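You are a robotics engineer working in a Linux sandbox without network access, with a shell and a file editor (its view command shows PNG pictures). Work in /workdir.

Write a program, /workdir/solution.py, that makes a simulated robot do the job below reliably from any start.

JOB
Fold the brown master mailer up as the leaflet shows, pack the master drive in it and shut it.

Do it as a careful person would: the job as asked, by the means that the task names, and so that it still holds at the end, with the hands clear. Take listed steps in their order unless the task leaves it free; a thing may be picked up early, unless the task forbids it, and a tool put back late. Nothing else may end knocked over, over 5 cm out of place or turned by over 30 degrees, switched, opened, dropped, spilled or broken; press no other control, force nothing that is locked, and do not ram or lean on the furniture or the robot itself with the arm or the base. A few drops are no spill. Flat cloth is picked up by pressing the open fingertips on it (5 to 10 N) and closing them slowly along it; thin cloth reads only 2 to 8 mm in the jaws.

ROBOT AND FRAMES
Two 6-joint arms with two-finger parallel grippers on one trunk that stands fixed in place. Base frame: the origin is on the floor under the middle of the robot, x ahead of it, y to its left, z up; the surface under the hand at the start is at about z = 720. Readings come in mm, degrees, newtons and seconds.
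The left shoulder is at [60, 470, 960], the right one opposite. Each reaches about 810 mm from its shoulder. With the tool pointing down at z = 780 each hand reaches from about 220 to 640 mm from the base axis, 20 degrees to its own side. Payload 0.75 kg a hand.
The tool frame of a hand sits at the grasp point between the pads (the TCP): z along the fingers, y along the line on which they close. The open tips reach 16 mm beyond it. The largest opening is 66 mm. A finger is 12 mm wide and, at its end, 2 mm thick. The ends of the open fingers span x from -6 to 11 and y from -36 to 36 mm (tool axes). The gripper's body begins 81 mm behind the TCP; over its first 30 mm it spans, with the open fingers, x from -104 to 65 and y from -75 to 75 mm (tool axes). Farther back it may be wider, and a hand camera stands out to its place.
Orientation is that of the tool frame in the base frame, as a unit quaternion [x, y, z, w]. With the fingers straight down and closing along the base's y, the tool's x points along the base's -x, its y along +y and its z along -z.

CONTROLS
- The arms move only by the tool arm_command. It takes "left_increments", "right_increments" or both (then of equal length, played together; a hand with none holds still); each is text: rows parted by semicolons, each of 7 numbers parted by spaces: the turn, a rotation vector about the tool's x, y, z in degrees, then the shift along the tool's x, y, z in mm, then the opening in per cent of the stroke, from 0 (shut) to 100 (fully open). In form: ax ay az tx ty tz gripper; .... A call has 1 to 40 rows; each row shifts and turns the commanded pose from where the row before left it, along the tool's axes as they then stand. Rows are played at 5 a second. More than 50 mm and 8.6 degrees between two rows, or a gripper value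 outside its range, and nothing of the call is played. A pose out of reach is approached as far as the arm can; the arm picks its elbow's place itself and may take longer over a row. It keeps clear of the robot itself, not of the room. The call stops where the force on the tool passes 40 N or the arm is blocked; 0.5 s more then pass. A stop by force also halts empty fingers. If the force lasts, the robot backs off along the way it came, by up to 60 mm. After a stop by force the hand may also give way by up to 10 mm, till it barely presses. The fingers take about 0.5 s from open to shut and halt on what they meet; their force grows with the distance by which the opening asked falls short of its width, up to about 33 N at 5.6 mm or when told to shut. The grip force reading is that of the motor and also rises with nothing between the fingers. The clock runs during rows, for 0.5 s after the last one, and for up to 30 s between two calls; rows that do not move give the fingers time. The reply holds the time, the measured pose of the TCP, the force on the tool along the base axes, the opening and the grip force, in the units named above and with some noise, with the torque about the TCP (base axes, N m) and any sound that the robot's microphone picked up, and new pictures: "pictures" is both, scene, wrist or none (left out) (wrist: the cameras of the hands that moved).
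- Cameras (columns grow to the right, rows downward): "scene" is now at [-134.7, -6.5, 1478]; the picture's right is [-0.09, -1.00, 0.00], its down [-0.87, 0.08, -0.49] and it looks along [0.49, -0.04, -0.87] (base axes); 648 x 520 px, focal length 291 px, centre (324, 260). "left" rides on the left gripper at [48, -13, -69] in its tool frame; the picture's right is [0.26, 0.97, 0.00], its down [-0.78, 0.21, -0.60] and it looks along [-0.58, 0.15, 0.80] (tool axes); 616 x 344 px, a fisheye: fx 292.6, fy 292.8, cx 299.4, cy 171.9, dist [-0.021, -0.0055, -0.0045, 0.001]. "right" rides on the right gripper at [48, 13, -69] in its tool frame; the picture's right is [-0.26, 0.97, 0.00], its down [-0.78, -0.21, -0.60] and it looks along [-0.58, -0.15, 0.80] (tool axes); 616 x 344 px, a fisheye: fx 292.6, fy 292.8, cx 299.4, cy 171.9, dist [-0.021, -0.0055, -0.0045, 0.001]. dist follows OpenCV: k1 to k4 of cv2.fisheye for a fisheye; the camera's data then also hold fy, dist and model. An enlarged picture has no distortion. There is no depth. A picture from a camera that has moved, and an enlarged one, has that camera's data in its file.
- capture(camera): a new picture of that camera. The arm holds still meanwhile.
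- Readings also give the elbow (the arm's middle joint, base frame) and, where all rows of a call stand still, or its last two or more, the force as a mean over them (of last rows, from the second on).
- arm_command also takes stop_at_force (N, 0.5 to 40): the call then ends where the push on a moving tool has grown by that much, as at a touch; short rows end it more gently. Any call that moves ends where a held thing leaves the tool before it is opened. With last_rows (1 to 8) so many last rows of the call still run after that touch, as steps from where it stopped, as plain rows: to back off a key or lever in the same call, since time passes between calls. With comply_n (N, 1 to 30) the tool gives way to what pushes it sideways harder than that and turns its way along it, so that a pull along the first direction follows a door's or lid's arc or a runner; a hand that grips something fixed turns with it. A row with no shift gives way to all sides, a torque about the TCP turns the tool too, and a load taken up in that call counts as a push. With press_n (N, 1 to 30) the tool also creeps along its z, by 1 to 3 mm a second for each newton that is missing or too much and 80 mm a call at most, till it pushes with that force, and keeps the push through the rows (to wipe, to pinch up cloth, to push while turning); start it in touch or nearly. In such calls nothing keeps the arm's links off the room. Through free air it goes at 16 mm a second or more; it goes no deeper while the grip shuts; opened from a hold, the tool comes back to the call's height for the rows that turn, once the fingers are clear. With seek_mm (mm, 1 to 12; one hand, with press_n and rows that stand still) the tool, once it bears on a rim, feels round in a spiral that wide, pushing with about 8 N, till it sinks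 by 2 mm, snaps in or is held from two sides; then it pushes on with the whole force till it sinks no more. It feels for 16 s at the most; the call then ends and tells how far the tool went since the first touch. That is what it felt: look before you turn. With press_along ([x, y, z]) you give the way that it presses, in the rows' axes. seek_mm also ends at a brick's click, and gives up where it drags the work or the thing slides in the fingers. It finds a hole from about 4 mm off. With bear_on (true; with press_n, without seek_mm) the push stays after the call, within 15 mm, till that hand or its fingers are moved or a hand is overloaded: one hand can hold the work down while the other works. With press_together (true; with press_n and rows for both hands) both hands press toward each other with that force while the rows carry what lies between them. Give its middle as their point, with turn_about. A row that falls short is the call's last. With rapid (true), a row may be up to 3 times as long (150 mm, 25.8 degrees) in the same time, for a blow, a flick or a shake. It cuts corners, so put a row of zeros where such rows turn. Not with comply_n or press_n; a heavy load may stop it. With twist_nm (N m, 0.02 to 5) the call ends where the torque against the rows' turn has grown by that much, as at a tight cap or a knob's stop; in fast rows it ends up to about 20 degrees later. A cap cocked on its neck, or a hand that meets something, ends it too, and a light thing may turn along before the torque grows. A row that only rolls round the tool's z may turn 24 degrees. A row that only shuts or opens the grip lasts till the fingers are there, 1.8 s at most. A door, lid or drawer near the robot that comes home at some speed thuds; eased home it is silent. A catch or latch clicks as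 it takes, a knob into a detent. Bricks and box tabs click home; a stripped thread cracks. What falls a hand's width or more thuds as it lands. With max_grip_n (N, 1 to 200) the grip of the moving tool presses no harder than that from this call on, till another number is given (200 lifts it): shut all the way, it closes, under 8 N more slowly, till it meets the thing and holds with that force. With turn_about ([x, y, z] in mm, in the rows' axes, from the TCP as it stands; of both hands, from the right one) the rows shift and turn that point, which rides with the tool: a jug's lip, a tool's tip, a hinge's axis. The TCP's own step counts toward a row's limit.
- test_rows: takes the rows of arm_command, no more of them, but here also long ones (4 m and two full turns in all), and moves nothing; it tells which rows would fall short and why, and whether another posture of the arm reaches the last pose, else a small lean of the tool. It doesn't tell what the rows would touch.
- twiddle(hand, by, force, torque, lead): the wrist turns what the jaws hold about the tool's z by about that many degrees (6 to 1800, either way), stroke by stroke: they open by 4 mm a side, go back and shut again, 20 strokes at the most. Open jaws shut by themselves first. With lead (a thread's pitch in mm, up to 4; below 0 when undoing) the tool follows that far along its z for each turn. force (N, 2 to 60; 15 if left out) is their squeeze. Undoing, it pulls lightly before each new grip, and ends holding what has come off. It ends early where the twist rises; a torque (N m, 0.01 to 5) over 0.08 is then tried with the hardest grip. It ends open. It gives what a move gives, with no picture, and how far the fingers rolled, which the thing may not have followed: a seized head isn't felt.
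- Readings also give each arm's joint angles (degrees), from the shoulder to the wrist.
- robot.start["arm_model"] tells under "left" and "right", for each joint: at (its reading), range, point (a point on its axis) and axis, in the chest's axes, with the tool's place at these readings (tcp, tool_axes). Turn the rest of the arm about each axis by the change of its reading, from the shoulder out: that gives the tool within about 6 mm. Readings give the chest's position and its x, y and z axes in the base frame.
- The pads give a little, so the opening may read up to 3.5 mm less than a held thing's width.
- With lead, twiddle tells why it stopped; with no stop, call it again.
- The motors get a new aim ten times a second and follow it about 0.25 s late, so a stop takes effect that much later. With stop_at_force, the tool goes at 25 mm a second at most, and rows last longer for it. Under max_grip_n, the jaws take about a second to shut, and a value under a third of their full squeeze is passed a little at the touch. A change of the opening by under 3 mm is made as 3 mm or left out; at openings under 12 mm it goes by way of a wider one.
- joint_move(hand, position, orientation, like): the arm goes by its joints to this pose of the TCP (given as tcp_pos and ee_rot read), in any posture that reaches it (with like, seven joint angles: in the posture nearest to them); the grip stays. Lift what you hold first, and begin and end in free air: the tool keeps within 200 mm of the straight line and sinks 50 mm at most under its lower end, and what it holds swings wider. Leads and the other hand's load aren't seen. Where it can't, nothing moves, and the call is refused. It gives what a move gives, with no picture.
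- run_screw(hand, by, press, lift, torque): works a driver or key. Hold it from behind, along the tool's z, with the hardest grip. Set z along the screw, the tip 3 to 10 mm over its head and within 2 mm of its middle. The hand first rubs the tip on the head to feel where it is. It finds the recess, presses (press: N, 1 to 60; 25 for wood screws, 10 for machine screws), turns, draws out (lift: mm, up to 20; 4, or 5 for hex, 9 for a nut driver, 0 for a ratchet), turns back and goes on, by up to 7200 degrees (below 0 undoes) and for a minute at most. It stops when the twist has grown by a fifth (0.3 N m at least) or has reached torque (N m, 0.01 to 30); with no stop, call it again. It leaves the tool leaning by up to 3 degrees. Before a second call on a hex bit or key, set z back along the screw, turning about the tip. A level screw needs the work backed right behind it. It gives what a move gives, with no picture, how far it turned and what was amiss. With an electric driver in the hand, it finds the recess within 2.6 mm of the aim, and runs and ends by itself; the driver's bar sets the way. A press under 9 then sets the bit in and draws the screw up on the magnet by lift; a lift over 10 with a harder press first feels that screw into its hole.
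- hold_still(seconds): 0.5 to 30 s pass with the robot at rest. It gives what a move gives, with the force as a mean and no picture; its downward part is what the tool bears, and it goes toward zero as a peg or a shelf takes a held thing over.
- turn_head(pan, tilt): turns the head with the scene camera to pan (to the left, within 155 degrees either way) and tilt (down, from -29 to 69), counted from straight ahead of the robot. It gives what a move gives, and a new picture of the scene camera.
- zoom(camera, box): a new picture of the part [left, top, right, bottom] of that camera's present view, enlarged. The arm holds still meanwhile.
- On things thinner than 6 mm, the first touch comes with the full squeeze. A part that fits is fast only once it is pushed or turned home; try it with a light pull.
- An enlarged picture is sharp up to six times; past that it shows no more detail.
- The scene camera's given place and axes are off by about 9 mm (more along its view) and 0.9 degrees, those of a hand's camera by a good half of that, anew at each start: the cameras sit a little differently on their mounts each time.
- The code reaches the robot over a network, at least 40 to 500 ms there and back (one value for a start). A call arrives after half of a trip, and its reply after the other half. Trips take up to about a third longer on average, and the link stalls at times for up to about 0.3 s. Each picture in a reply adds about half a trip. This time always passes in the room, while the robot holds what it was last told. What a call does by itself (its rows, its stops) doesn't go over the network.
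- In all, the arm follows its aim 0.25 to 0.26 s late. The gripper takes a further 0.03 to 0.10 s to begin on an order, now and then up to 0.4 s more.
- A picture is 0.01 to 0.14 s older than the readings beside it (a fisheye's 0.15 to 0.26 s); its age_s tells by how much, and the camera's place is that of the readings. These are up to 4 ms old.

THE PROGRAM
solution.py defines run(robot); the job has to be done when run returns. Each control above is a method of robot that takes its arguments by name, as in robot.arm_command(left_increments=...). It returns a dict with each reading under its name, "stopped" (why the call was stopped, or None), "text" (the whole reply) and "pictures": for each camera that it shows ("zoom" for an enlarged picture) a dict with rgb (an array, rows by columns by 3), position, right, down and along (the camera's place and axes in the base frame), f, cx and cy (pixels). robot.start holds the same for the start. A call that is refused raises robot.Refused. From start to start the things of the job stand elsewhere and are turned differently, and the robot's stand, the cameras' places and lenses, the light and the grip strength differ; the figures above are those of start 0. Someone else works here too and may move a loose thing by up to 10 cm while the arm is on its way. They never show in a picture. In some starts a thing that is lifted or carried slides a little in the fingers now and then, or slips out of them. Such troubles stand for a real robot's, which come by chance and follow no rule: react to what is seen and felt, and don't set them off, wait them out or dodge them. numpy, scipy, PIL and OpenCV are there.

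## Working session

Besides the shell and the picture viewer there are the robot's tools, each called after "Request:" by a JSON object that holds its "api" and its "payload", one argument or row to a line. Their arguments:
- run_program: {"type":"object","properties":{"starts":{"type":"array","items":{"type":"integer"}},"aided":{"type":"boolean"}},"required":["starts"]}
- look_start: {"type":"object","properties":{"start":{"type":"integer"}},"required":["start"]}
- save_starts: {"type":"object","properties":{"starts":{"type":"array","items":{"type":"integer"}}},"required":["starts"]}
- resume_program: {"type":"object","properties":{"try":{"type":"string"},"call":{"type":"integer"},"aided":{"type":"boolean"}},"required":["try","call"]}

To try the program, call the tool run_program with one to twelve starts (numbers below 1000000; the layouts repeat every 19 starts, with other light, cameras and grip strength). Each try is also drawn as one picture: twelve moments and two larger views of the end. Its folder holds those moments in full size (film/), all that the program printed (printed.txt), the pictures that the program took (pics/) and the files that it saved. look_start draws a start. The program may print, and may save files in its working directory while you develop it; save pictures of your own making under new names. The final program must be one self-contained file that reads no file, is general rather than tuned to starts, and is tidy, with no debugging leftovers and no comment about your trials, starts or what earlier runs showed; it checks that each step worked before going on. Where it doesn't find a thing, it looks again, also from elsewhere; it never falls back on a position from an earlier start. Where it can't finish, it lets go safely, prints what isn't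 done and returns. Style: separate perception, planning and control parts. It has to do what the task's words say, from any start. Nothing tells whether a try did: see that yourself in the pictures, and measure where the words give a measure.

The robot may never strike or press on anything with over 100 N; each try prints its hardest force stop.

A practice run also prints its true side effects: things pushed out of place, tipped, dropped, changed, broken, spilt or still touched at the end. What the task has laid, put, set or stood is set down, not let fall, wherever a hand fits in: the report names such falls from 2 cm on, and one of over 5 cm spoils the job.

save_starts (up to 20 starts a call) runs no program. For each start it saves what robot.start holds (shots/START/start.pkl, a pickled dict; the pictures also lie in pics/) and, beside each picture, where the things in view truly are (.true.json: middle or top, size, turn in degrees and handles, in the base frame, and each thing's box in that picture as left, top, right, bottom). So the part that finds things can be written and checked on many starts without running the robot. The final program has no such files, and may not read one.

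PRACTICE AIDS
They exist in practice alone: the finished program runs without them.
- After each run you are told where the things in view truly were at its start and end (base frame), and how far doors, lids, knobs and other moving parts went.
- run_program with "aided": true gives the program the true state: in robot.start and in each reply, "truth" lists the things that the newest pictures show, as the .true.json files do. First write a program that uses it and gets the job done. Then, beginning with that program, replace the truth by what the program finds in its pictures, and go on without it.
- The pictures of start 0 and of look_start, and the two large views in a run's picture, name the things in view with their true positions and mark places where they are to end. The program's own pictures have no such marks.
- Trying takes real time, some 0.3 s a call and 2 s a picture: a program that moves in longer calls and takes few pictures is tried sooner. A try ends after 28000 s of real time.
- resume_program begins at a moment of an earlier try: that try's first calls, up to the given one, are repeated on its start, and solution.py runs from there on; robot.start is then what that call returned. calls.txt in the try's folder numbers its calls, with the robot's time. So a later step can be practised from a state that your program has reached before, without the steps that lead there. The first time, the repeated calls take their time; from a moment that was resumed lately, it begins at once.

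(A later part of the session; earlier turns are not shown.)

```bash
cd /workdir; cat src/c_arm.py
```

```text
# ======================================================================
# The arms
# ======================================================================

HAND = {LEFT: "left", RIGHT: "right"}
TIP = np.array([3.0, 0.0, 16.0])
STROKE = 66.0
JOINTS = [0, 1, 3, 4, 5, 6]
STIFFNESS = np.radians([80, 265, 227, 60, 100, 30]) * 1000  # N mm per degree
BENCH = on_table(380, 30, -90)  # the middle of the space that both hands reach, with axes like the mailer's
PLATFORM = block((60, 178), (-380, 380), (760, 833))
HAND_BODY = [block((-27, 27), (-76, 76), (-102, -72)), block((-30, 30), (-30, 30), (-230, -100)),
             block((-115, -25), (-24, 24), (-144, -97)), block((25, 66), (-22, 22), (-93, -62))]
FINGER_SECTIONS = [(16, (-2, 8), (0, 1.5)), (-20, (-15, 15.3), (4, 18)), (-75, (-26, 35), (5, 32))]


def hand_solids(gap):
    """Convex parts of a hand in its tool frame; the first two are the fingertips."""
    return [np.vstack([block(xs, finger * (np.array(ys) + gap / 2), [z]) for z, xs, ys in FINGER_SECTIONS[i:i + 2]])
            for i in (0, 1) for finger in (1, -1)] + HAND_BODY


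OPEN_HAND = np.unique(np.vstack([filled(part) for part in hand_solids(STROKE)]), axis=0)


class Kinematics:
    """Forward and inverse kinematics of one arm, from the robot's own arm model."""

    def __init__(self, model, chest):
        self.home = np.array(model["at"])[JOINTS]
        self.points = np.array(model["point"])[JOINTS] + chest
        self.axes = np.array([unit(model["axis"][j]) for j in JOINTS])
        self.limits = np.array(model["range"])[JOINTS]
        left, _, right = np.linalg.svd(np.array(model["tool_axes"]).T)
        self.tool = frame(left @ right, np.array(model["tcp"]) + chest)

    def corrected(self, offsets):
        """The same arm, with joints that truly stand by these angles beyond their readings."""
        arm = copy.copy(self)
        arm.home = self.home - offsets
        return arm

    def chain(self, q):
        """The tool's pose, and each joint's axis and a point on it."""
        pose, axes, points = np.eye(4), [], []
        for axis, point, angle in zip(self.axes, self.points, q - self.home):
            axes.append(pose[:3, :3] @ axis)
            points.append(apply(pose, point))
            pose = pose @ turn(axis, angle, point)
        return pose @ self.tool, np.array(axes), np.array(points)

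    def solve(self, goal, q):
        """Joint angles for a tool pose, next to q, and the distance by which they miss it."""
        q = np.array(q, float)
        for _ in range(60):
            pose, axes, points = self.chain(q)
            error = np.r_[goal[:3, 3] - pose[:3, 3], 200 * np.radians(rotvec(goal[:3, :3] @ pose[:3, :3].T))]
            if np.abs(error).max() < 0.01:
                break
            jacobian = np.vstack([np.cross(axes, pose[:3, 3] - points).T, 200 * axes.T])
            step = np.degrees(np.linalg.solve(jacobian.T @ jacobian + 4 * np.eye(6), jacobian.T @ error))
            q += step * min(1.0, 17 / np.abs(step).max())
        return q, np.abs(error).max()

    def follow(self, goal, q):
        """Joint angles for a tool pose, next to q, and whether the arm can take them."""
        q, miss = self.solve(goal, q)
        low, high = self.limits.T
        return q, miss < 0.5 and q[2] > 8 and (q > low + 2).all() and (q < high - 2).all()

    def posture(self, goal):
        """Joint angles for a tool pose with the wrist bent down, and whether the arm can take them."""
        for roll in (0, 120, -120):
            q = self.solve(goal, (40, 35, 85, 20, 65, roll))[0]
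            q, fits = self.follow(goal, np.r_[q[:5], wrap(q[5])])
            if fits and q[4] > 0:
                return q, True
        return q, False

    def droop(self, q):
        """Per joint: how far it sags under the arm's weight, and half the width of its friction band."""
        pose, axes, points = self.chain(q)
        mass = [0.7 * points[4] + 0.3 * pose[:3, 3] if j < 3 else pose[:3, 3] for j in range(6)]
        lever = np.array([cross(mass[j] - points[j], (0, 0, -1)) @ axes[j] for j in range(6)])
        sag = np.array([0, lever[1] / 453, lever[2] / 541, 0.04 + 0.0038 * lever[3], -0.03, 0.04])
        band = np.array([0.13, abs(lever[1]) / 579, abs(lever[2]) / 541, 0.32, 0.22, 0.22])
        return sag, band

    def give(self, q, force, at):
        """How far each joint gives way when a point of the tool pushes with this force."""
        pose, axes, points = self.chain(q)
        return np.cross(axes, apply(pose, at) - points) @ force / STIFFNESS
```

```bash
cd /workdir; cat src/d_see.py
```

```text
# ======================================================================
# Perception: fitting the models to pictures of the scene camera
# ======================================================================


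def ramp(value, low, high):
    return np.clip((value - low) / (high - low), 0, 1)


def sample(image, pixels):
    return map_coordinates(image, [pixels[..., 1], pixels[..., 0]], order=1)


def square(size):
    return np.ones((int(size) | 1,) * 2, np.uint8)


def painted(shape, solids_in_pixels):
    mask = np.zeros(shape, np.uint8)
    for corners in solids_in_pixels:
        cv2.fillConvexPoly(mask, cv2.convexHull(np.round(corners * 16).astype(np.int32)), 1, shift=4)
    return mask


class View:
    """A picture. `mount` corrects the camera's given pose, and `screens` are solids that hide the work."""

    def __init__(self, picture, mount, screens=()):
        self.given = frame(np.column_stack([picture[k] for k in ("right", "down", "along")]), picture["position"])
        self.pose = self.given @ mount
        self.focal, self.centre = picture["f"], np.array([picture["cx"], picture["cy"]]) - 0.5
        rgb = cv2.GaussianBlur(picture["rgb"].astype(np.float32), (0, 0), 0.8)
        red, green, blue = np.log(rgb + 6).transpose(2, 0, 1)
        self.light, self.warmth, self.redness = rgb.max(axis=2), red - blue, red - green
        hidden = painted(self.light.shape, map(self.project, screens))
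        self.open = 1 - cv2.dilate(hidden, square(self.focal / 100))

    def project(self, points):
        seen = apply(np.linalg.inv(self.pose), points)
        return seen[..., :2] / seen[..., 2:] * self.focal + self.centre

    def rays(self, pixels):
        """A far point on the line of sight of each pixel."""
        return apply(self.pose, 1000 * np.column_stack([(pixels - self.centre) / self.focal, np.ones(len(pixels))]))

    def scale(self, point):
        """Pixels per mm at a point."""
        return self.focal / ((point - self.pose[:3, 3]) @ self.pose[:3, 2])

    def roughness(self, points):
        """How much the brightness varies within 2 mm of each point."""
        spread = cv2.morphologyEx(np.log(self.light + 10), cv2.MORPH_GRADIENT, square(4 * self.scale(points[0])))
        return sample(spread * self.open, self.project(points))

    def from_above(self, image, corner, shape, step, z=TABLE_Z):
        """The image laid onto a level plane; rows run along x and columns along y."""
        grid = np.stack(np.mgrid[:shape[0], :shape[1]], axis=-1) * step + corner
        pixels = self.project(np.dstack([grid, np.full(shape, z)])).astype(np.float32)
        return cv2.remap(image.astype(np.float32), pixels[..., 0], pixels[..., 1], cv2.INTER_LINEAR)

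    def onto_plane(self, points, z=TABLE_Z):
        """Where the lines of sight through points meet a level plane."""
        eye = self.pose[:3, 3]
        return (eye + (points - eye) * (z - eye[2]) / (points[..., 2:] - eye[2]))[..., :2]


class Palette:
    """Colours are told apart relative to the mat's, which shows the light and the camera's cast.

    Evidence for a thing is an image with 1 on it, -1 beside it and 0 where that cannot be told.
    """

    def __init__(self, view):
        light, warmth, redness = (view.from_above(image, (260, -250), (75, 150), 4).ravel()
                                  for image in (view.light, view.warmth, view.redness))
        lit = light > 0.5 * np.percentile(light, 75)
        mat = lit & (redness < np.percentile(redness[lit], 20) + 0.08)
        self.light, self.warmth, self.redness = (np.median(v[mat]) for v in (light, warmth, redness))

    def shares(self, view):
        """How surely each pixel is lit, shows the mat, is at least as warm as card, and is more vivid than card."""
        light, warmth, redness = view.light / self.light, view.warmth - self.warmth, view.redness - self.redness
        lit = ramp(light, 0.2, 0.42)
        warm = np.minimum(ramp(redness, 0.1, 0.26), ramp(warmth - 0.36 * (1 - lit), 0.12, 0.36))
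        vivid = ramp(redness - 0.3 * (1 - ramp(light, 0.3, 0.8)), 0.42, 0.58)
        return lit, 1 - ramp(redness, 0.05, 0.15), warm, vivid

    def card(self, view):
        lit, mat, warm, vivid = self.shares(view)
        return (warm * (1 - vivid) - (1 - warm) * np.maximum(lit, mat)) * view.open

    def drive(self, view):
        """The orange case; its black and white label counts neither way."""
        _, mat, warm, vivid = self.shares(view)
        yellow = ramp(view.warmth - view.redness - (self.warmth - self.redness), 0.05, 0.25)
        return (vivid * yellow - mat - warm * (1 - vivid)) * view.open

    def not_mat(self, view):
        return (np.abs(view.redness - self.redness) > 0.11) | (view.light < 0.25 * self.light)


def outline_samples(view, solids, spacing=5):
    """Samples along the silhouette of convex solids: weights on their corners, and outward normals."""
    pixels = [view.project(corners) for corners in solids]
    mask, flat = painted(view.light.shape, pixels), np.vstack(pixels)
    weights, normals, first = [], [], 0
    for corners in pixels:
        hull = first + cv2.convexHull(corners.astype(np.float32), returnPoints=False).ravel()
        for a, b in zip(hull, np.roll(hull, -1)):
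            along = flat[b] - flat[a]
            for part in np.arange(spacing / 2, np.linalg.norm(along), spacing) / np.linalg.norm(along):
                weights.append(np.zeros(len(flat)))
                weights[-1][[a, b]] = 1 - part, part
                normals.append(unit((along[1], -along[0])))
        first += len(corners)
    weights, normals = np.array(weights), np.array(normals)
    spots = weights @ flat
    free = sum(sample(mask.astype(float), spots + away * normals) for away in (2.5, 5)) < 0.5
    free &= ((spots > 3) & (spots < np.array(mask.shape[::-1]) - 4)).all(axis=1)
    return weights[free], normals[free]


def find_steps(evidence, spots, normals, reach, margin):
    """Along each normal, where the evidence turns from inside to outside, and whether that is clear."""
    offsets = np.arange(-reach - margin, reach + margin + 0.1, 0.5)
    profiles = sample(evidence, spots[:, None] + offsets[:, None] * normals[:, None])
    size = int(2 * margin)
    sums = np.cumsum(profiles + 0.15 * (1 - np.abs(profiles)), axis=1)
    inside, outside = sums[:, size:-size] - sums[:, :-2 * size], sums[:, size:-size] - sums[:, 2 * size:]
    best = (inside + outside - 0.02 * np.abs(offsets[size:-size])).argmax(axis=1)
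    rows = np.arange(len(spots))
    return offsets[size + best] + 0.25, (inside[rows, best] > 0.35 * size) & (outside[rows, best] > 0.5 * size)


def solve(misses, x, spread, tolerance):
    """Robust least squares for an x that is expected near 0."""
    for _ in range(4):
        miss = misses(x)
        slopes = np.column_stack([(misses(x + 0.01 * step) - miss) / 0.01 for step in np.diag(spread)])
        weighted = slopes.T / (1 + (miss / tolerance) ** 2)
        x = x - np.linalg.solve(weighted @ slopes + np.eye(len(x)), weighted @ miss + x / spread) * spread
    return x


def fit_outline(view, evidence, build, spread, reaches, margin=5):
    """Fit build(x), a list of convex solids, to the edges in the evidence; x starts at 0 and has a known spread.

    Gives x, and the share of the visible outline that is found where it is then expected.
    """
    x, spread = np.zeros(len(spread)), np.array(spread, float)
    scale = view.scale(build(x)[0][0])
    for reach in reaches:
        weights, normals = outline_samples(view, build(x))
        spots = weights @ view.project(np.vstack(build(x)))
        visible = sample(view.open, spots) > 0
        offsets, clear = find_steps(evidence, spots, normals, reach * scale, margin * scale)
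        weights, normals, found = weights[clear], normals[clear], (spots + offsets[:, None] * normals)[clear]

        def misses(x):
            return ((weights @ view.project(np.vstack(build(x))) - found) * normals).sum(axis=1) / scale

        x = solve(misses, x, spread, max(1, reach / 3))
    return x, (np.abs(misses(x)) < 2.5).sum() / max(20, visible.sum())


def search(view, evidence, solids, pose, reach, turns, step=4):
    """The place and turn, near a pose on the table, at which solids in that pose's frame cover the evidence best."""
    shadows = [[view.onto_plane(apply(pose @ turn(UP, angle), corners)) for corners in solids] for angle in turns]
    points = np.vstack([np.vstack(shadow) for shadow in shadows])
    corner, shape = points.min(axis=0) - 16, tuple((np.ptp(points, axis=0) + 32).astype(int) // step)
    slack = int(reach / step)
    ground = view.from_above(evidence, corner - slack * step, tuple(np.add(shape, 2 * slack)), step)
    best = (-np.inf, pose)
    for angle, shadow in zip(turns, shadows):
        inside = painted(shape, [(spots - corner)[:, ::-1] / step for spots in shadow])
        template = 2.0 * inside - cv2.dilate(inside, square(7))
        scores = cv2.matchTemplate(ground, template.astype(np.float32), cv2.TM_CCORR) / np.abs(template).sum()
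        by = (np.array(np.unravel_index(scores.argmax(), scores.shape)) - slack) * step
        if scores.max() > best[0]:
            best = scores.max(), shift(*by, 0) @ pose @ turn(UP, angle)
    return best[1]


def coverage(view, evidence, solids):
    """The evidence that solids cover, in square mm."""
    return (evidence * painted(evidence.shape, map(view.project, solids))).sum() / view.scale(solids[0][0]) ** 2


def nudged(pose, x):
    return pose @ shift(x[0], x[1], 0) @ turn(UP, x[2])


def find_fingers(view, tool, reach):
    """Look for the dark tips of an open hand, near where `tool` puts them.

    For each that shows: a point in the tool frame, its pixel, and a weight for misses in pixels.
    """
    solids, scale = hand_solids(STROKE), view.scale(tool[:3, 3])
    weights, normals = outline_samples(view, [apply(tool, part) for part in solids], 2)
    points, light = weights @ np.vstack(solids), np.log(view.light + 8)
    shifts = block(*[steps(-reach * scale, reach * scale, reach / 24)] * 2, [0])[:, :2]
    found = []
    for finger in (0, 1):
        tip = (weights[:, 8 * finger:8 * finger + 8].sum(axis=1) > 0.5) & (points[:, 2] > -14)
        firmness = normals[tip].T @ normals[tip]
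        if (points[tip, 2] > 10).sum() < 6 or np.linalg.eigvalsh(firmness)[0] < 3:
            continue
        spots, outward = view.project(apply(tool, points[tip])) + shifts[:, None], 1.5 * scale * normals[tip]
        contrast = sample(light, spots + outward) - sample(light, spots - outward)
        scores = np.clip(contrast, -0.2, 0.5).mean(axis=1)
        if scores.max() > 0.4:
            best = (scores + 0.1 * contrast.mean(axis=1)).argmax()
            point = points[tip].mean(axis=0)
            found.append((point, view.project(apply(tool, point)) + shifts[best],
                          np.linalg.cholesky(3 * firmness / tip.sum()).T / scale))
    return found


class Calibration:
    """Finds the joints' offsets, and what is left of the camera's error, from sights of the fingers and touches."""

    SPREAD = np.array([1, 1, 1, 1.5, 1.5, 4] * 2 + [8, 8, 0.8, 3])

    def __init__(self, arms, camera):
        self.arms, self.camera = arms, camera
        self.x = np.zeros(len(self.SPREAD))
        self.sights, self.touches = [], []

    @staticmethod
    def offsets(x, side):
        return x[:6] if side == LEFT else x[6:12]

    def camera_move(self, x):
        return shift(*(x[15] * self.camera[:3, 2] + (x[12], x[13], 0))) @ turn(UP, x[14], BENCH[:3, 3])

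    def tool(self, x, side, q):
        return self.arms[side].chain(q + self.offsets(x, side))[0]

    def tool_as_seen(self, x, side, q):
        return inverse(self.camera_move(x)) @ self.tool(x, side, q)

    def fit(self, reach):
        """Gives the fewest fingertips of one hand that agree with the result."""
        found = [(side, q, view, *finger) for side, q, view in self.sights
                 for finger in find_fingers(view, self.tool_as_seen(self.x, side, q), reach)]
        tips = np.vstack(hand_solids(0)[:2])

        def sight_misses(x):
            return np.reshape([weight @ (view.project(apply(self.tool_as_seen(x, side, q), point)) - pixel)
                               for side, q, view, point, pixel, weight in found], (-1, 2))

        def misses(x):
            heights = [apply(self.tool(x, side, q), tips)[:, 2].min() - z for side, q, z in self.touches]
            return np.r_[sight_misses(x).ravel(), heights]

        for tolerance in (reach / 2, reach / 5, 2):
            self.x = solve(misses, self.x, self.SPREAD, tolerance)
        agreeing = [sight[0] for sight, miss in zip(found, sight_misses(self.x)) if np.linalg.norm(miss) < 3]
        return min(map(agreeing.count, HAND))


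class Eyes:
    """Keeps the mailer's pose and crease angles up to date, finds the drive and knows where other things stand."""

    GAZES = [(4, 47, 0), (-16, 52, -200), (24, 43, 200)]  # pan, tilt, and how far left of the bench to search

    def __init__(self, robot, screens):
        self.robot, self.screens = robot, screens
        self.levelling = self.mount = np.eye(4)
        self.gaze = self.whole = self.view = self.palette = self.pose = self.surroundings = None
        self.clutter = []
        self.angles = {name: 0.0 for name in PANELS if name != "base"}
        self.expected = {}

    # ---- Pictures

    def looking_round(self, find, problem):
        """What find() gives from the usual gaze or, failing that, from another."""
        for gaze in self.GAZES:
            if gaze != self.gaze:
                self.whole = self.robot.turn_head(pan=gaze[0], tilt=gaze[1])["pictures"]["scene"]
                self.gaze = gaze
            found = find()
            if found is not None:
                return found
        raise Trouble(problem)

    @property
    def camera(self):
        return View(self.whole, self.mount)

    @property
    def focus(self):
        return shift(0, self.gaze[2], 0) @ BENCH

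    def move_camera(self, move):
        """Take the levelled camera to be off by this move in the base frame."""
        given = self.camera.given
        self.mount = np.linalg.inv(given) @ move @ given @ self.levelling

    def picture(self, points, border):
        """An enlarged picture that holds these points, with a border round them."""
        camera, points = self.camera, np.atleast_2d(points)
        size, pixels = np.array(camera.light.shape[::-1]), camera.project(points)
        wanted = np.ptp(pixels, axis=0) + 2 * border * camera.scale(points[0])
        half = min((wanted / size).max(), 1) * size / 2
        middle = np.clip((pixels.min(axis=0) + pixels.max(axis=0)) / 2, half, size - half)
        reply = self.robot.zoom(camera="scene", box=np.r_[middle - half, middle + half].round().astype(int).tolist())
        return View(reply["pictures"]["zoom"], self.mount, [PLATFORM, *self.clutter, *self.screens()])

    def overview(self):
        return self.picture(self.focus[:3, 3], 380)

    # ---- The first look

    def survey(self):
        """Find the flat blank. As it lies on the table, it also shows the camera's height and tilt."""
        self.levelling = self.mount = np.eye(4)
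        self.clutter = []
        lying = self.looking_round(self.find_blank, "the flat mailer is not in sight")
        eye = self.camera.pose[:3, 3]
        level = frame(spin(np.degrees(cross(lying[:3, 2], UP))))
        level[:3, 3] = eye - apply(level, eye)
        level = shift(0, 0, TABLE_Z - apply(level @ lying, (0, 70, 0))[2]) @ level
        self.move_camera(level)
        self.levelling = self.mount
        self.pose = on_table(*(level @ lying)[:2, 3], yaw_of(lying))

    def find_blank(self):
        view = self.overview()
        self.palette = Palette(view)
        flat, guess = mailer_solids(np.eye(4), {}), shift(-50, 80, 0) @ self.focus
        pose = search(view, self.palette.card(view), flat, guess, 260, range(-90, 91, 5))
        middle = apply(pose, (0, 70, 0))
        view = self.picture(middle, 210)
        evidence = self.palette.card(view)
        pose = search(view, evidence, flat, pose, 20, range(-4, 5, 2))

        def moved(x):
            return shift(*(middle + x[:3])) @ frame(spin(x[3:])) @ shift(*-middle) @ pose

        x, share = fit_outline(view, evidence, lambda x: mailer_solids(moved(x), {}),
                               [10, 10, 12, 0.7, 0.7, 2], (10, 6, 4, 3))
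        return moved(x) if share > 0.5 else None

    def note_surroundings(self):
        """Note where other things stand, and screen off those of the card's colour, such as the leaflet's drawings."""
        own = [apply(self.find_drive(), DRIVE), *mailer_solids(self.pose, self.angles)]
        view = self.overview()
        rest = cv2.dilate(painted(view.light.shape, map(view.project, own)), square(15)) == 0
        brown, other = (cv2.morphologyEx(np.uint8(mask & rest), cv2.MORPH_OPEN, square(5))
                        for mask in (self.palette.card(view) > 0, self.palette.not_mat(view)))
        self.surroundings = view, cv2.dilate(other, square(15))
        self.clutter = [view.rays(cv2.convexHull(contour)[:, 0])
                        for contour in cv2.findContours(brown, cv2.RETR_EXTERNAL, cv2.CHAIN_APPROX_SIMPLE)[0]]

    def crowding(self, points):
        """How many of these points may lie in some other thing, which would hide them and the table under them."""
        view, things = self.surroundings
        feet = points * (1, 1, 0) + TABLE_Z * UP
        return int((sample(things, view.project(points)) & sample(things, view.project(feet))).sum())

    # ---- The mailer

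    def expect(self, angles):
        """Name the creases that are about to be worked, and the angles that they should then rest at."""
        self.expected.update(angles)

    def look(self):
        self.pose, self.angles, self.view = self.looking_round(self.find_mailer, "the mailer is not clearly seen")
        self.expected = {}

    def find_mailer(self):
        fits = [self.track(self.pose)]
        if fits[0][0] < 0.7:
            view = self.overview()
            solids = mailer_solids(np.eye(4), {**self.angles, **self.expected})
            fits.append(self.track(search(view, self.palette.card(view), solids, self.pose, 160, range(-60, 61, 5))))
        share, *found = max(fits, key=lambda fit: fit[0])
        return found if share > 0.5 else None

    def track(self, pose):
        """Fit the mailer near a pose. Gives the share of its outline that fits, its pose and angles, and the view."""

        def done_by(part):
            return {name: old + (self.expected.get(name, old) - old) * part for name, old in self.angles.items()}

        view = self.picture(np.vstack(mailer_solids(pose, done_by(0)) + mailer_solids(pose, done_by(1))), 45)
        evidence = self.palette.card(view)
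        pose = search(view, evidence, mailer_solids(np.eye(4), done_by(1)), pose, 32, range(-9, 10, 3))
        guess = done_by(max(steps(0, 1.2, 0.1), key=lambda part: coverage(
            view, evidence, mailer_solids(pose, done_by(part))) - 150 * abs(part - 1)))
        loose = {("outer", LEFT): 1.5, ("outer", RIGHT): 1.5, "back": 5, "lid": 5} if guess["back"] > 10 else {}
        loose.update({name: 6 for name in self.expected})

        def bent(x):
            return {**guess, **{name: guess[name] + by for name, by in zip(loose, x[3:])}}

        x, share = fit_outline(view, evidence, lambda x: mailer_solids(nudged(pose, x), bent(x)),
                               [6, 6, 3, *loose.values()], (10, 6, 3))
        return share, nudged(pose, x), bent(x), view

    def measure_by_edge(self, name):
        """The angle of a panel that stands before the rest of the card, from the flutes that show in its cut edge."""
        self.angles[name] = max(steps(-21, 120, 3), key=lambda angle: self.view.roughness(
            apply(self.pose @ panel_pose(name, {**self.angles, name: angle}), CUT_EDGES[name])).mean())

    def top_is_even(self):
        """Whether the lid lies level up to the front wall: no edge or crease crosses it, beside its print."""
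        strips = [block(steps(u - 4, u + 4, 2), steps(-42, 42, 1), [WALL + CARD]) for u in (-64, 64)]
        return min(self.view.roughness(apply(self.pose, strip)).reshape(5, -1).mean(axis=0).max()
                   for strip in strips) < 0.15

    # ---- The drive

    def drive_near(self, guess, height=0.0):
        """The drive's pose if it lies near a guess, at that height above the table."""
        view = self.picture(guess[:3, 3], 130)
        raised = [corners for corners in mailer_solids(self.pose, self.angles) if corners[:, 2].max() > TABLE_Z + 20]
        evidence, solid = self.palette.drive(view), DRIVE + height * UP
        hidden = painted(evidence.shape, map(view.project, raised)) & (evidence < 0)
        evidence, view.open = evidence * (1 - hidden), view.open * (1 - hidden)
        pose = search(view, evidence, [solid], guess, 40, range(-30, 31, 6), 2)
        x, share = fit_outline(view, evidence, lambda x: [apply(nudged(pose, x), solid)], [4, 4, 5], (6, 3), 3)
        return nudged(pose, x) if share > 0.4 else None

    def find_drive(self):
        def find():
            view = self.overview()
            return self.drive_near(search(view, self.palette.drive(view), [DRIVE], self.focus, 400, range(0, 180, 10)))

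        return self.looking_round(find, "the drive is not in sight")

    def drive_is_inside(self):
        drive = self.drive_near(self.pose, CARD)
        return drive is not None and (np.abs(apply(inverse(self.pose) @ drive, DRIVE)[:, :2]) < (83, 58)).all()
```

```bash
cd /workdir; cat src/e_plan.py src/f_rig.py
```

```text
# ======================================================================
# Planning: fingertip paths in the mailer's frame
# ======================================================================


class Way:
    """A waypoint: a frame at the fingertip, the opening, which finger is meant and the force it is to exert."""

    def __init__(self, pose, gap=0.0, offset=0.0, force=(0, 0, 0)):
        self.pose, self.gap, self.offset, self.force = pose, gap, offset, np.asarray(force, float)

    @property
    def tip(self):
        return self.pose[:3, 3]

    @property
    def contact(self):
        return TIP + (0, self.offset, 0)

    @property
    def tcp(self):
        return self.pose @ shift(*-self.contact)

    def seen_from(self, pose):
        return Way(pose @ self.pose, self.gap, self.offset, pose[:3, :3] @ self.force)

    def but(self, by=(0, 0, 0), back=0.0, gap=None, force=(0, 0, 0)):
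        """The same waypoint, shifted, drawn back along the fingers or with another opening or force."""
        pose = shift(*by) @ self.pose @ shift(0, 0, -back)
        return Way(pose, self.gap if gap is None else gap, self.offset, force)

    def pressing(self, force):
        return self.but(force=-force * UP)

    def towards(self, other, part):
        rot = self.pose[:3, :3] @ spin(part * rotvec(self.pose[:3, :3].T @ other.pose[:3, :3]))
        mix = [a + (b - a) * part for a, b in ((self.tip, other.tip), (self.gap, other.gap),
                                               (self.offset, other.offset), (self.force, other.force))]
        return Way(frame(rot, mix[0]), *mix[1:])


def way(side, tip, out=0.0, back=0.0, roll=0.0, gap=0.0, finger=(0, 0), force=(0, 0, 0)):
    """A waypoint for the hand of one side.

    The hand leans `out` to its own side and `back` towards the lid. At roll 0 the fingers close along u; roll 90
    turns the bulky side of the hand towards the other hand. `finger`, a direction, puts the fingertip
    on that side at `tip`, not the middle between the two.
    """
    along = -unit((side * np.tan(np.radians(out)), np.tan(np.radians(back)), 1))
    x = np.array([side * sind(roll), -cosd(roll), 0])
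    x = unit(x - along * (x @ along))
    pose = frame(np.column_stack([x, cross(along, x), along]), tip)
    return Way(pose, gap, np.sign(pose[:2, 1] @ finger) * (gap / 2 + 1), force)


def blend(keys, at):
    """The row of a table at a value of its first column."""
    keys = np.array(keys, float)
    return [np.interp(at, keys[:, 0], column) for column in keys.T[1:]]


def on_card(side, u, v, out, back=0.0, roll=0.0):
    return way(side, (u, v, CARD + 0.5), out, back, roll)


def out_of_sight(side):
    return way(side, (side * 290, -70, 240), 15, 0, 0, STROKE).seen_from(BENCH)


def parked(side):
    return way(side, (side * 190, -30, 130), 30)


def showing_fingers(side):
    """Postures that show the camera the fingertips, with each joint at a range of angles."""
    postures = [(130, -60, 100, 30, 10, -90), (110, 60, 55, 10, 10, -90), (130, -30, 100, 10, -20, -45),
                (130, -60, 90, 30, 10, 0), (130, -60, 100, 40, -10, 0), (110, 60, 100, 50, -10, 90),
                (110, 90, 80, 40, -10, 90), (120, 90, 70, 30, -10, 90)]
    return [way(side, (side * u, v, z), *lean, STROKE).seen_from(BENCH) for u, v, z, *lean in postures]


def is_free(model, spot):
    """Whether an arm reaches a waypoint of the base frame, clear of the platform and of what stands far back."""
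    x, _, z = apply(spot.tcp, np.vstack(hand_solids(spot.gap))).T
    q, fits = model.posture(spot.tcp)
    easy = q[1] < model.limits[1, 1] - 7 and q[2] > 45
    return fits and easy and x.max() < 610 and not ((x < 184) & (z < 845)).any()


# ---- Laying the things out


TRAY_PLACE, LID_PLACE = on_table(376, 48, -90), on_table(360, 44, -90)
LOW = 17  # the height at which the drive is carried
OVER_THE_WALL = [(158, -6, LOW - CARD), (158, -6, WALL + 32), (0, -6, WALL + 32), (0, 0, WALL)]


def flat_place(pose):
    """Where the flat blank is worked on."""
    return on_table(310, np.clip(pose[1, 3], 40, 108), -90)


def folding_place(pose, crowding):
    """Farther from the robot, where there is room to work on the front wall, and on the right side flap."""
    hand = at_flap(RIGHT, SIDE_EDGE + 16, 9).tcp
    return min((on_table(384, y, -90) for y in steps(pose[1, 3], 138, 6)),
               key=lambda place: crowding(apply(place @ hand, OPEN_HAND)))


def plan_drag(models, start, goal, flat):
    """For each hand, the path of a fingertip that presses on the blank and slides it to its goal."""
    poses = [part_way(start, goal, part) for part in steps(0, 1, 0.1)]
    spots = [(125, 0), (172, 0)] + ([(110, 80), (90, 172), (55, 0)] if flat else [])
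    options = {}
    for side, model in models.items():
        paths = ([on_card(side, 0, 0, out).seen_from(on_table(*apply(pose, (side * u, v, 0))[:2], -90))
                  for pose in poses] for u, v in spots for out in (22, 36))
        options[side] = [path for path in paths if all(is_free(model, spot) for spot in path[::5])]

    def room(pair):
        return min(min(left.tip[1] - right.tip[1] for left, right in zip(*pair)), 200)

    pair = max(itertools.product(options[LEFT], options[RIGHT]), key=room, default=None)
    require(pair is not None and room(pair) > 130, "the hands cannot both reach the mailer")
    return dict(zip((LEFT, RIGHT), pair))


def dragging(path, force):
    """A fingertip's path, pressing down and pushing against the table's friction."""
    ahead = at_most((path[-1].tip - path[0].tip) / 20, 1)
    return [spot.but(force=force * (0.45 * ahead - UP)) for spot in path[1:]]


def is_aside(drive, start, goal, margin=0):
    """Whether the drive is clear of the blank, going from start to goal, of the folding hands and of the lid."""
    corners = apply(drive, block((-48, 0, 48), (-27, 27), [0]))
    u, v, _ = apply(inverse(goal), corners).T
    if not ((u > 156 + margin) & (v > 138 + margin)).all() or LID_PLACE[1, 3] - drive[1, 3] < 152 + margin:
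        return False
    for part in steps(0, 1, 0.2):
        spots = apply(inverse(part_way(start, goal, part)), corners)[:, :2]
        if any(cv2.pointPolygonTest(np.float32(panel[3]), tuple(spot), True) > -9 - margin
               for panel in PANELS.values() for spot in spots):
            return False
    return True


def place_aside(start, goal, crowding):
    places = [pose for pose in (goal @ shift(u, 182, 0) for u in range(220, 330, 5)) if is_aside(pose, start, goal, 12)]
    places = [pose for pose in places if not crowding(apply(pose, block(steps(-48, 48, 12), steps(-36, 36, 12), [0])))]
    require(places, "there is no free place for the drive")
    return places[0]


def plan_carry(model, drive, goal, route, crowding, mailer):
    """The grip on the drive, the waypoints of its route and the grip at its goal (either way round).

    An upright hand is best, but it leans to keep within reach, and clear of the mailer and of other things.
    """
    raised = mailer[mailer[:, 2] > TABLE_Z + 20]
    low, high = raised.min(axis=0, initial=1e4) - 12, raised.max(axis=0, initial=-1e4) + 12
    options = []
    for out, back in itertools.product((0, 12, 24), (0, 12, -12, 20, -20)):
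        grip = way(RIGHT, (0, 0, 6 + 27 * abs(sind(back))), out, back, 90, STROKE)
        ends = [[spot for spot in (grip.seen_from(pose), grip.seen_from(pose @ turn(UP, 180)))
                 if is_free(model, spot) and is_free(model, spot.but(by=80 * UP))] for pose in (drive, goal)]
        for pick, place in itertools.product(*ends):
            first, last = (model.posture(spot.tcp)[0][5] for spot in (pick, place))
            if abs(last - first) > 150 or max(abs(first), abs(last)) > 160:
                continue
            path = [pick.but(by=LOW * UP), *[place.but(by=goal[:3, :3] @ by) for by in route], place.but(by=LOW * UP)]
            passed = [pick] + [path[0].towards(path[1], part) for part in steps(0.2, 1, 0.2)]
            touches = sum(crowding(apply(spot.tcp, OPEN_HAND)) for spot in passed)
            touches += ((apply(pick.tcp, OPEN_HAND) > low) & (apply(pick.tcp, OPEN_HAND) < high)).all(axis=1).sum()
            options.append((10 * np.sqrt(touches) + out + 1.5 * abs(back) + abs(last - first) / 20, pick, path, place))
    require(options, "the drive is out of reach")
    return min(options, key=lambda option: option[0])[1:]


# ---- The back wall, raised by the left wing of the lid

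WING = ("wing", LEFT)


def beside_wing(away, z, force=(0, 0, 0)):
    return way(LEFT, (-WING_EDGE - away, 176, z), 20, gap=STROKE, finger=(-1, 0), force=force)


def prying(floor, top, inset):
    """A fingertip on the table presses against the flat wing's edge and takes it up by friction."""
    span = WING_EDGE - WING_HINGE
    path = [beside_wing(-inset, floor, force) for force in ((2, 0, -4), (8.4, 0, -3), (14, 0, -1))]
    for angle in steps(2, top, 4):
        radius = span - inset - np.interp(angle, (28, 60), (0, 8))
        inwards, upwards = np.array([cosd(angle), 0, -sind(angle)]), np.array([sind(angle), 0, cosd(angle)])
        force = np.interp(angle, (10, 36, 60), (14, 6, 3)) * inwards + np.interp(angle, (0, 40), (0, 3)) * upwards
        path.append(beside_wing(radius * cosd(angle) - span, floor + radius * sind(angle), force))
    return path


def under_wing(u, z, out=54):
    return way(LEFT, (u, 142, z), out, 10, 180, STROKE, (-1, 0))


def round_to_wing():
    """The hand turns round, so that its bulky side will stay on top, and comes down beside the wing."""
    return [way(LEFT, (-140, 176, 60), 20, gap=STROKE), way(LEFT, (-150, 170, 60), 25, 0, -90, STROKE),
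            under_wing(-140, 40, 40), under_wing(-130, 12)]


def wing_pinch(back, lid=None, bend=None, push=0.0):
    """The hand that pinches the wing, at these angles of the back wall, the lid and the wing."""
    lid = min(10, back / 3) if lid is None else lid
    bend = np.interp(back, (0, 50, 90, 140), (38, 30, 0, -38)) if bend is None else bend
    pose = frame(np.array([[0, 0, 1], [-1, 0, 0], [0, -1, 0]]), (-88, 142, MID)) @ turn((0, 1, 0), 18) @ turn(UP, 180)
    return Way(pose, force=push * UP).seen_from(panel_pose(WING, {"back": back, "lid": lid, WING: bend}))


def tipped_forward(angle, pull=0.0):
    """The pinched blank, tipped over the crease of its front wall."""
    pinch = wing_pinch(86 - angle / 6, -8, 0).but(force=pull * UP)
    return pinch.seen_from(turn((1, 0, 0), angle, np.array([0, -HALF_WIDTH, MID])))


# ---- The front wall, the ears and the side walls


def before_front(z):
    return way(LEFT, (64, -120, z), 5, -14, -80, STROKE, (0, -1))


def front_push(angle, force=0.0):
    pose = panel_pose("front", {"front": angle})
    radius, out, back, gap = blend([(8, 49, 5, -14, 66), (40, 44, 5, -14, 66), (58, 41, 5, -14, 66),
                                    (85, 38, 8, -17, 66), (110, 38, 10, -20, 59), (150, 38, 10, -22, 46)], angle)
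    return way(LEFT, apply(pose, (64, -HALF_WIDTH - radius, -1)), out, back, -80, gap, (0, -1),
               (pose[:3, 2] + (0.4 * pose[1, 2], 0, 0)) * force)


def wall_grip(side, wall):
    """The way in to a grip that steadies the box: on its front wall, or on the side wall next to the hand."""
    if wall == "front":
        grip = way(side, (side * 40, -HALF_WIDTH, 34), 25, 0, -90, 40)
        return [grip.but(by=(side * 50, -10, 78)), grip.but(by=45 * UP), grip]
    grip = way(side, (side * 85, -5, 37), 0, -37, 0, 40)
    return [grip.but(by=(side * 60, 0, 40), back=60), grip.but(back=60), grip]


def ear_push(side, end, angle, z=30, radius=37):
    """The shut fingers behind an ear that is folded in by an angle."""
    radial = np.array([side * cosd(angle), -end * sind(angle)])
    normal = np.array([-side * sind(angle), -end * cosd(angle)])
    clearance = MID + np.hypot(2 * sind(angle), 6 * cosd(angle))
    u, v = (side * EAR_HINGE, end * HALF_WIDTH) + radius * radial - clearance * normal
    back = np.interp(angle, (90, 165), (0, 16)) if end == FRONT else -np.interp(angle, (0, 55, 165), (0, 14, 16))
    return way(side, (u, v, z), 50, back)


def behind_lid(side, back, lid, u=96):
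    return way(side, panel_point("lid", {"back": back, "lid": lid}, side * u, 165, -14), 55)


def tilted(grip, side, angle):
    """A grip on the box, after the box has been tilted to lift the flap of one side."""
    return grip.but(by=angle / 3 * UP).seen_from(turn((0, -side, 0), angle, np.array([-side * HALF_LENGTH, 0, 0])))


def at_flap(side, u, z):
    return way(side, (side * u, -8, z), 40)


def side_sweep(side):
    """One finger takes the side flap up and over, into the box; the other comes to stand outside the wall."""
    keys = [(0, 12, 10, 40, 0, 0, 1), (1, 27, 14, 30, 0, 0, 2), (2, 52, 20, 14, -8, 0, 3), (3, 80, 25, 5, -24, 0, 4),
            (4, 96, 32, 4, -26, 62, 5), (5, 96, 48, 5, -26, 62, 7), (6, 90, 65, 8, -26, 46, 7)]
    path = []
    for stage in steps(0, 6, 0.25):
        outer, roll, out, back, gap, force = blend(keys, stage)
        pose = panel_pose(("inner", side), {("outer", side): outer, ("top", side): roll, ("inner", side): roll})
        if outer + 2 * roll < 95:
            tip = apply(pose, (side * SIDE_EDGE, -8, 0)) - 18 * UP
        else:
            tip = apply(pose, (side * (INNER_HINGE + 31), -8, -1))
        path.append(way(side, tip, out, back, 0, gap, (-side, 0), pose[:3, 2] * min(force, 7 if side == RIGHT else 4)))
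    return path


def side_pinch(side, gap, z, out):
    return way(side, (side * (HALF_LENGTH + MID + 1), -8, z), out, -26, 0, gap, (side, 0))


# ---- The lid


def at_wing(side, angles, u, gap, fold=0.0):
    """Fingers astride the upright lid, at u beyond the crease of a wing, turned about that crease by `fold`."""
    upright = panel_pose("lid", angles) @ inverse(panel_pose("lid", {"back": 90}))
    spot = way(side, (side * (WING_HINGE + u), HALF_WIDTH, 123), 28, 0, 90, gap)
    return spot.seen_from(upright @ turn((0, 0, -side), fold, np.array([side * WING_HINGE, HALF_WIDTH, 0])))


def tuck_pinch(lid, tuck, out, gap=0.0):
    pose = panel_pose("tuck", {"back": 90, "lid": lid, "tuck": tuck}) @ inverse(panel_pose("tuck", {"back": 90}))
    return way(RIGHT, (12, HALF_WIDTH, WALL + MID + TUCK_HINGE - LID_HINGE + 20), out, 0, 90, gap).seen_from(pose)


def tuck_lean(model, pose, lid, tuck):
    """The least lean of the hand at which the arm gets to the tuck flap with its elbow still bent."""
    for out in steps(24, 42, 2):
        q, fits = model.posture(tuck_pinch(lid, tuck, out).but(back=40).seen_from(pose).tcp)
        if fits and q[2] > 30:
            return out
    raise Trouble("the tuck flap is out of reach")


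def lid_span(lid, tuck, on_tuck=33, on_lid=45, out=22, most_back=90, force=(0, 0, 0)):
    """The front finger on the tuck flap, the rear one on the lid, at these distances from their crease."""
    angles = {"back": 90, "lid": lid, "tuck": tuck}
    front = panel_point("tuck", angles, 0, TUCK_HINGE + on_tuck)
    span = panel_point("lid", angles, 0, TUCK_HINGE - on_lid) - front
    back = min(most_back, -np.degrees(np.arctan2(span[2], span[1])))
    gap = min(np.interp(lid, (-35, 0, 20), (0, 30, STROKE)), np.linalg.norm(span) - 1)
    return way(RIGHT, front, out, back, 90, gap, (0, -1)).but(back=6 * sind(out), force=force)


def lowering_lid(lid, tuck):
    """The lid is brought forward by its tuck flap, which folds further on the way."""
    keys = [(-43, tuck, 22, 0, 47, -2), (-15, max(76, tuck), 24, 5, 44, 8), (10, max(84, tuck), 30, 22, 38, 24),
            (30, 88, 34, 35, 32, 24), (50, 90, 34, 45, 24, 24)]
    return [lid_span(angle, *blend(keys, angle), force=-UP) for angle in steps(lid, 50, 6)]


def behind_box(v, z, u=0.0):
    return way(LEFT, (u, HALF_WIDTH + v, z), 43, 24, 90)


def on_lid(lid, back, press=0.0):
    tip = panel_point("lid", {"back": 90, "lid": lid}, 0, TUCK_HINGE - 45, -2)
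    return way(RIGHT, tip, 22, back, 90, STROKE, (0, 1)).pressing(press)


# ======================================================================
# Control: the arms
# ======================================================================


class Arm:
    """Turns waypoints into rows, making up for the joints' offsets, sag, friction and softness."""

    def __init__(self, side, reading):
        self.name = HAND[side]
        self.nominal = Kinematics(reading["arm_model"][self.name], reading["chest position"][2] * UP)
        self.model = self.nominal
        self.rub = np.zeros(6)
        self.take_over(reading, STROKE)

    def joints(self, reading):
        pose = frame(Rotation.from_quat(reading[self.name + "_ee_rot"]).as_matrix(), reading[self.name + "_tcp_pos"])
        return self.nominal.solve(pose, np.array(reading[self.name + "_joint angles"])[JOINTS])[0]

    def take_over(self, reading, gap):
        """Go on from where the arm has come to rest; its commanded pose is not known."""
        self.q, self.command = self.joints(reading), None
        self.way = Way(self.model.chain(self.q)[0] @ shift(*TIP), gap)

    def correct(self, offsets):
        self.model = self.nominal.corrected(offsets)
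        self.way.pose = self.model.chain(self.q)[0] @ shift(*self.way.contact)

    def solids(self, reading):
        """Convex parts that cover the hand and the forearm."""
        pose, _, points = self.model.chain(self.joints(reading))
        forearm = np.vstack([points[j] + block(*[(-40, 40)] * 3) for j in (2, 4)])
        return [apply(pose, part) for part in hand_solids(reading[self.name + "_opening"])] + [forearm]

    def spread(self, ways, speed):
        """Fill in waypoints, one for each row."""
        filled, last = [], self.way
        for goal in ways:
            length = max(np.linalg.norm(goal.tip - last.tip), np.linalg.norm(goal.tcp[:3, 3] - last.tcp[:3, 3]) / 2)
            angle = np.linalg.norm(rotvec(last.pose[:3, :3].T @ goal.pose[:3, :3]))
            count = int(np.ceil(max(5 * length / speed, angle / 6.5, np.linalg.norm(goal.force - last.force) / 3,
                                    abs(goal.gap - last.gap) / 22, 0.5)))
            filled += [last.towards(goal, (i + 1) / count) for i in range(count)]
            last = goal
        return filled

    def swing(self, goal):
        """Waypoints of a move by the joints, for big turns of the wrist."""
        q, fits = self.model.posture(goal.tcp)
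        require(fits, f"the {self.name} hand cannot reach {goal.tip.round()}")
        ways = []
        for part in steps(0, 1, 6 / max(6, np.abs(q - self.q).max()))[1:]:
            between = self.way.but().towards(goal, part)
            between.pose = self.model.chain(self.q + (q - self.q) * part)[0] @ shift(*between.contact)
            ways.append(between)
        return ways

    def postures(self, ways):
        q = self.q
        for goal in ways:
            q, fits = self.model.follow(goal.tcp, q)
            require(fits, f"the {self.name} hand cannot reach {goal.tip.round()}")
            yield goal, q

    def rows(self, postures):
        rows = []
        for goal, q in postures:
            self.rub = np.clip(self.rub + (q - self.q) / 0.08, -1, 1)
            sag, band = self.model.droop(q)
            aim = self.nominal.chain(q - sag + band * self.rub + self.model.give(q, goal.force, goal.contact))[0]
            step = inverse(self.command) @ aim
            twist, move = at_most(rotvec(step[:3, :3]), 8.5), at_most(step[:3, 3], 49.5)
            rows.append([*twist, *move, np.clip(100 * goal.gap / STROKE, 0, 100)])
            self.q, self.way, self.command = q, goal, self.command @ frame(spin(twist), move)
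        return [" ".join(f"{value:.4f}" for value in row) for row in rows]


class Rig:
    """Both arms. Waypoints are given in a work frame, mostly the mailer's."""

    def __init__(self, robot):
        self.robot, self.reading = robot, robot.start
        self.arms = {side: Arm(side, robot.start) for side in HAND}
        self.work = np.eye(4)
        self.clicks = 0

    def anchor(self, side):
        """Make the commanded pose known, by a joint move to where the hand is."""
        arm = self.arms[side]
        pose = arm.nominal.chain(self.joints(side))[0]
        self.reading = self.robot.joint_move(
            hand=arm.name, position=pose[:3, 3].tolist(), like=self.reading[arm.name + "_joint angles"],
            orientation=Rotation.from_matrix(pose[:3, :3]).as_quat().tolist())
        arm.command = pose

    def joints(self, side):
        return self.arms[side].joints(self.reading)

    def solids(self):
        return [part for arm in self.arms.values() for part in arm.solids(self.reading)]

    def way(self, side):
        return self.arms[side].way.seen_from(inverse(self.work))

    def tip(self, side):
        arm = self.arms[side]
        return apply(inverse(self.work) @ arm.model.chain(self.joints(side))[0], arm.way.contact)

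    def opening(self, side):
        return self.reading[HAND[side] + "_opening"]

    def wait(self, seconds):
        self.reading = self.robot.hold_still(seconds=seconds)

    def local(self, ways):
        return [w.seen_from(inverse(self.work)) for w in ways]

    def spread(self, side, ways, speed):
        return self.local(self.arms[side].spread([w.seen_from(self.work) for w in ways], speed))

    def go(self, side, *ways, speed=120):
        self.together({side: ways}, speed)

    def swing(self, goals):
        """Move by the joints, through free air."""
        self.together({side: self.local(self.arms[side].swing(goal.seen_from(self.work)))
                       for side, goal in goals.items()}, 200)

    def together(self, paths, speed=120):
        """Move along waypoints. Nothing moves unless all of them are within reach."""
        paths = {side: self.arms[side].spread([w.seen_from(self.work) for w in ways], speed)
                 for side, ways in paths.items()}
        count = max(map(len, paths.values()))
        paths = {side: list(self.arms[side].postures(ways + ways[-1:] * (count - len(ways))))
                 for side, ways in paths.items()}
        done = short_rows = 0
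        while done < count:
            played, short = self.play({side: ways[done:done + 40] for side, ways in paths.items()})
            done, short_rows = done + played, short_rows + short
            require(short_rows < 5, "an arm cannot follow its path")

    def play(self, paths):
        """One call. Gives the number of rows played, and whether the last of them fell short."""
        for side in paths:
            if self.arms[side].command is None:
                self.anchor(side)
        rows = {HAND[side] + "_increments": "; ".join(self.arms[side].rows(ways)) for side, ways in paths.items()}
        self.reading = self.robot.arm_command(pictures="none", **rows)
        self.clicks += self.reading["text"].count("click")
        short, stop = re.search(r"out of reach.*?row (\d+)", self.reading["text"]), self.reading["stopped"]
        for side in paths if short or stop else ():
            arm = self.arms[side]
            arm.take_over(self.reading, self.opening(side) if arm.way.gap else 0.0)
        require(not stop, f"a move was stopped ({stop})")
        return (int(short.group(1)), True) if short else (max(map(len, paths.values())), False)
```

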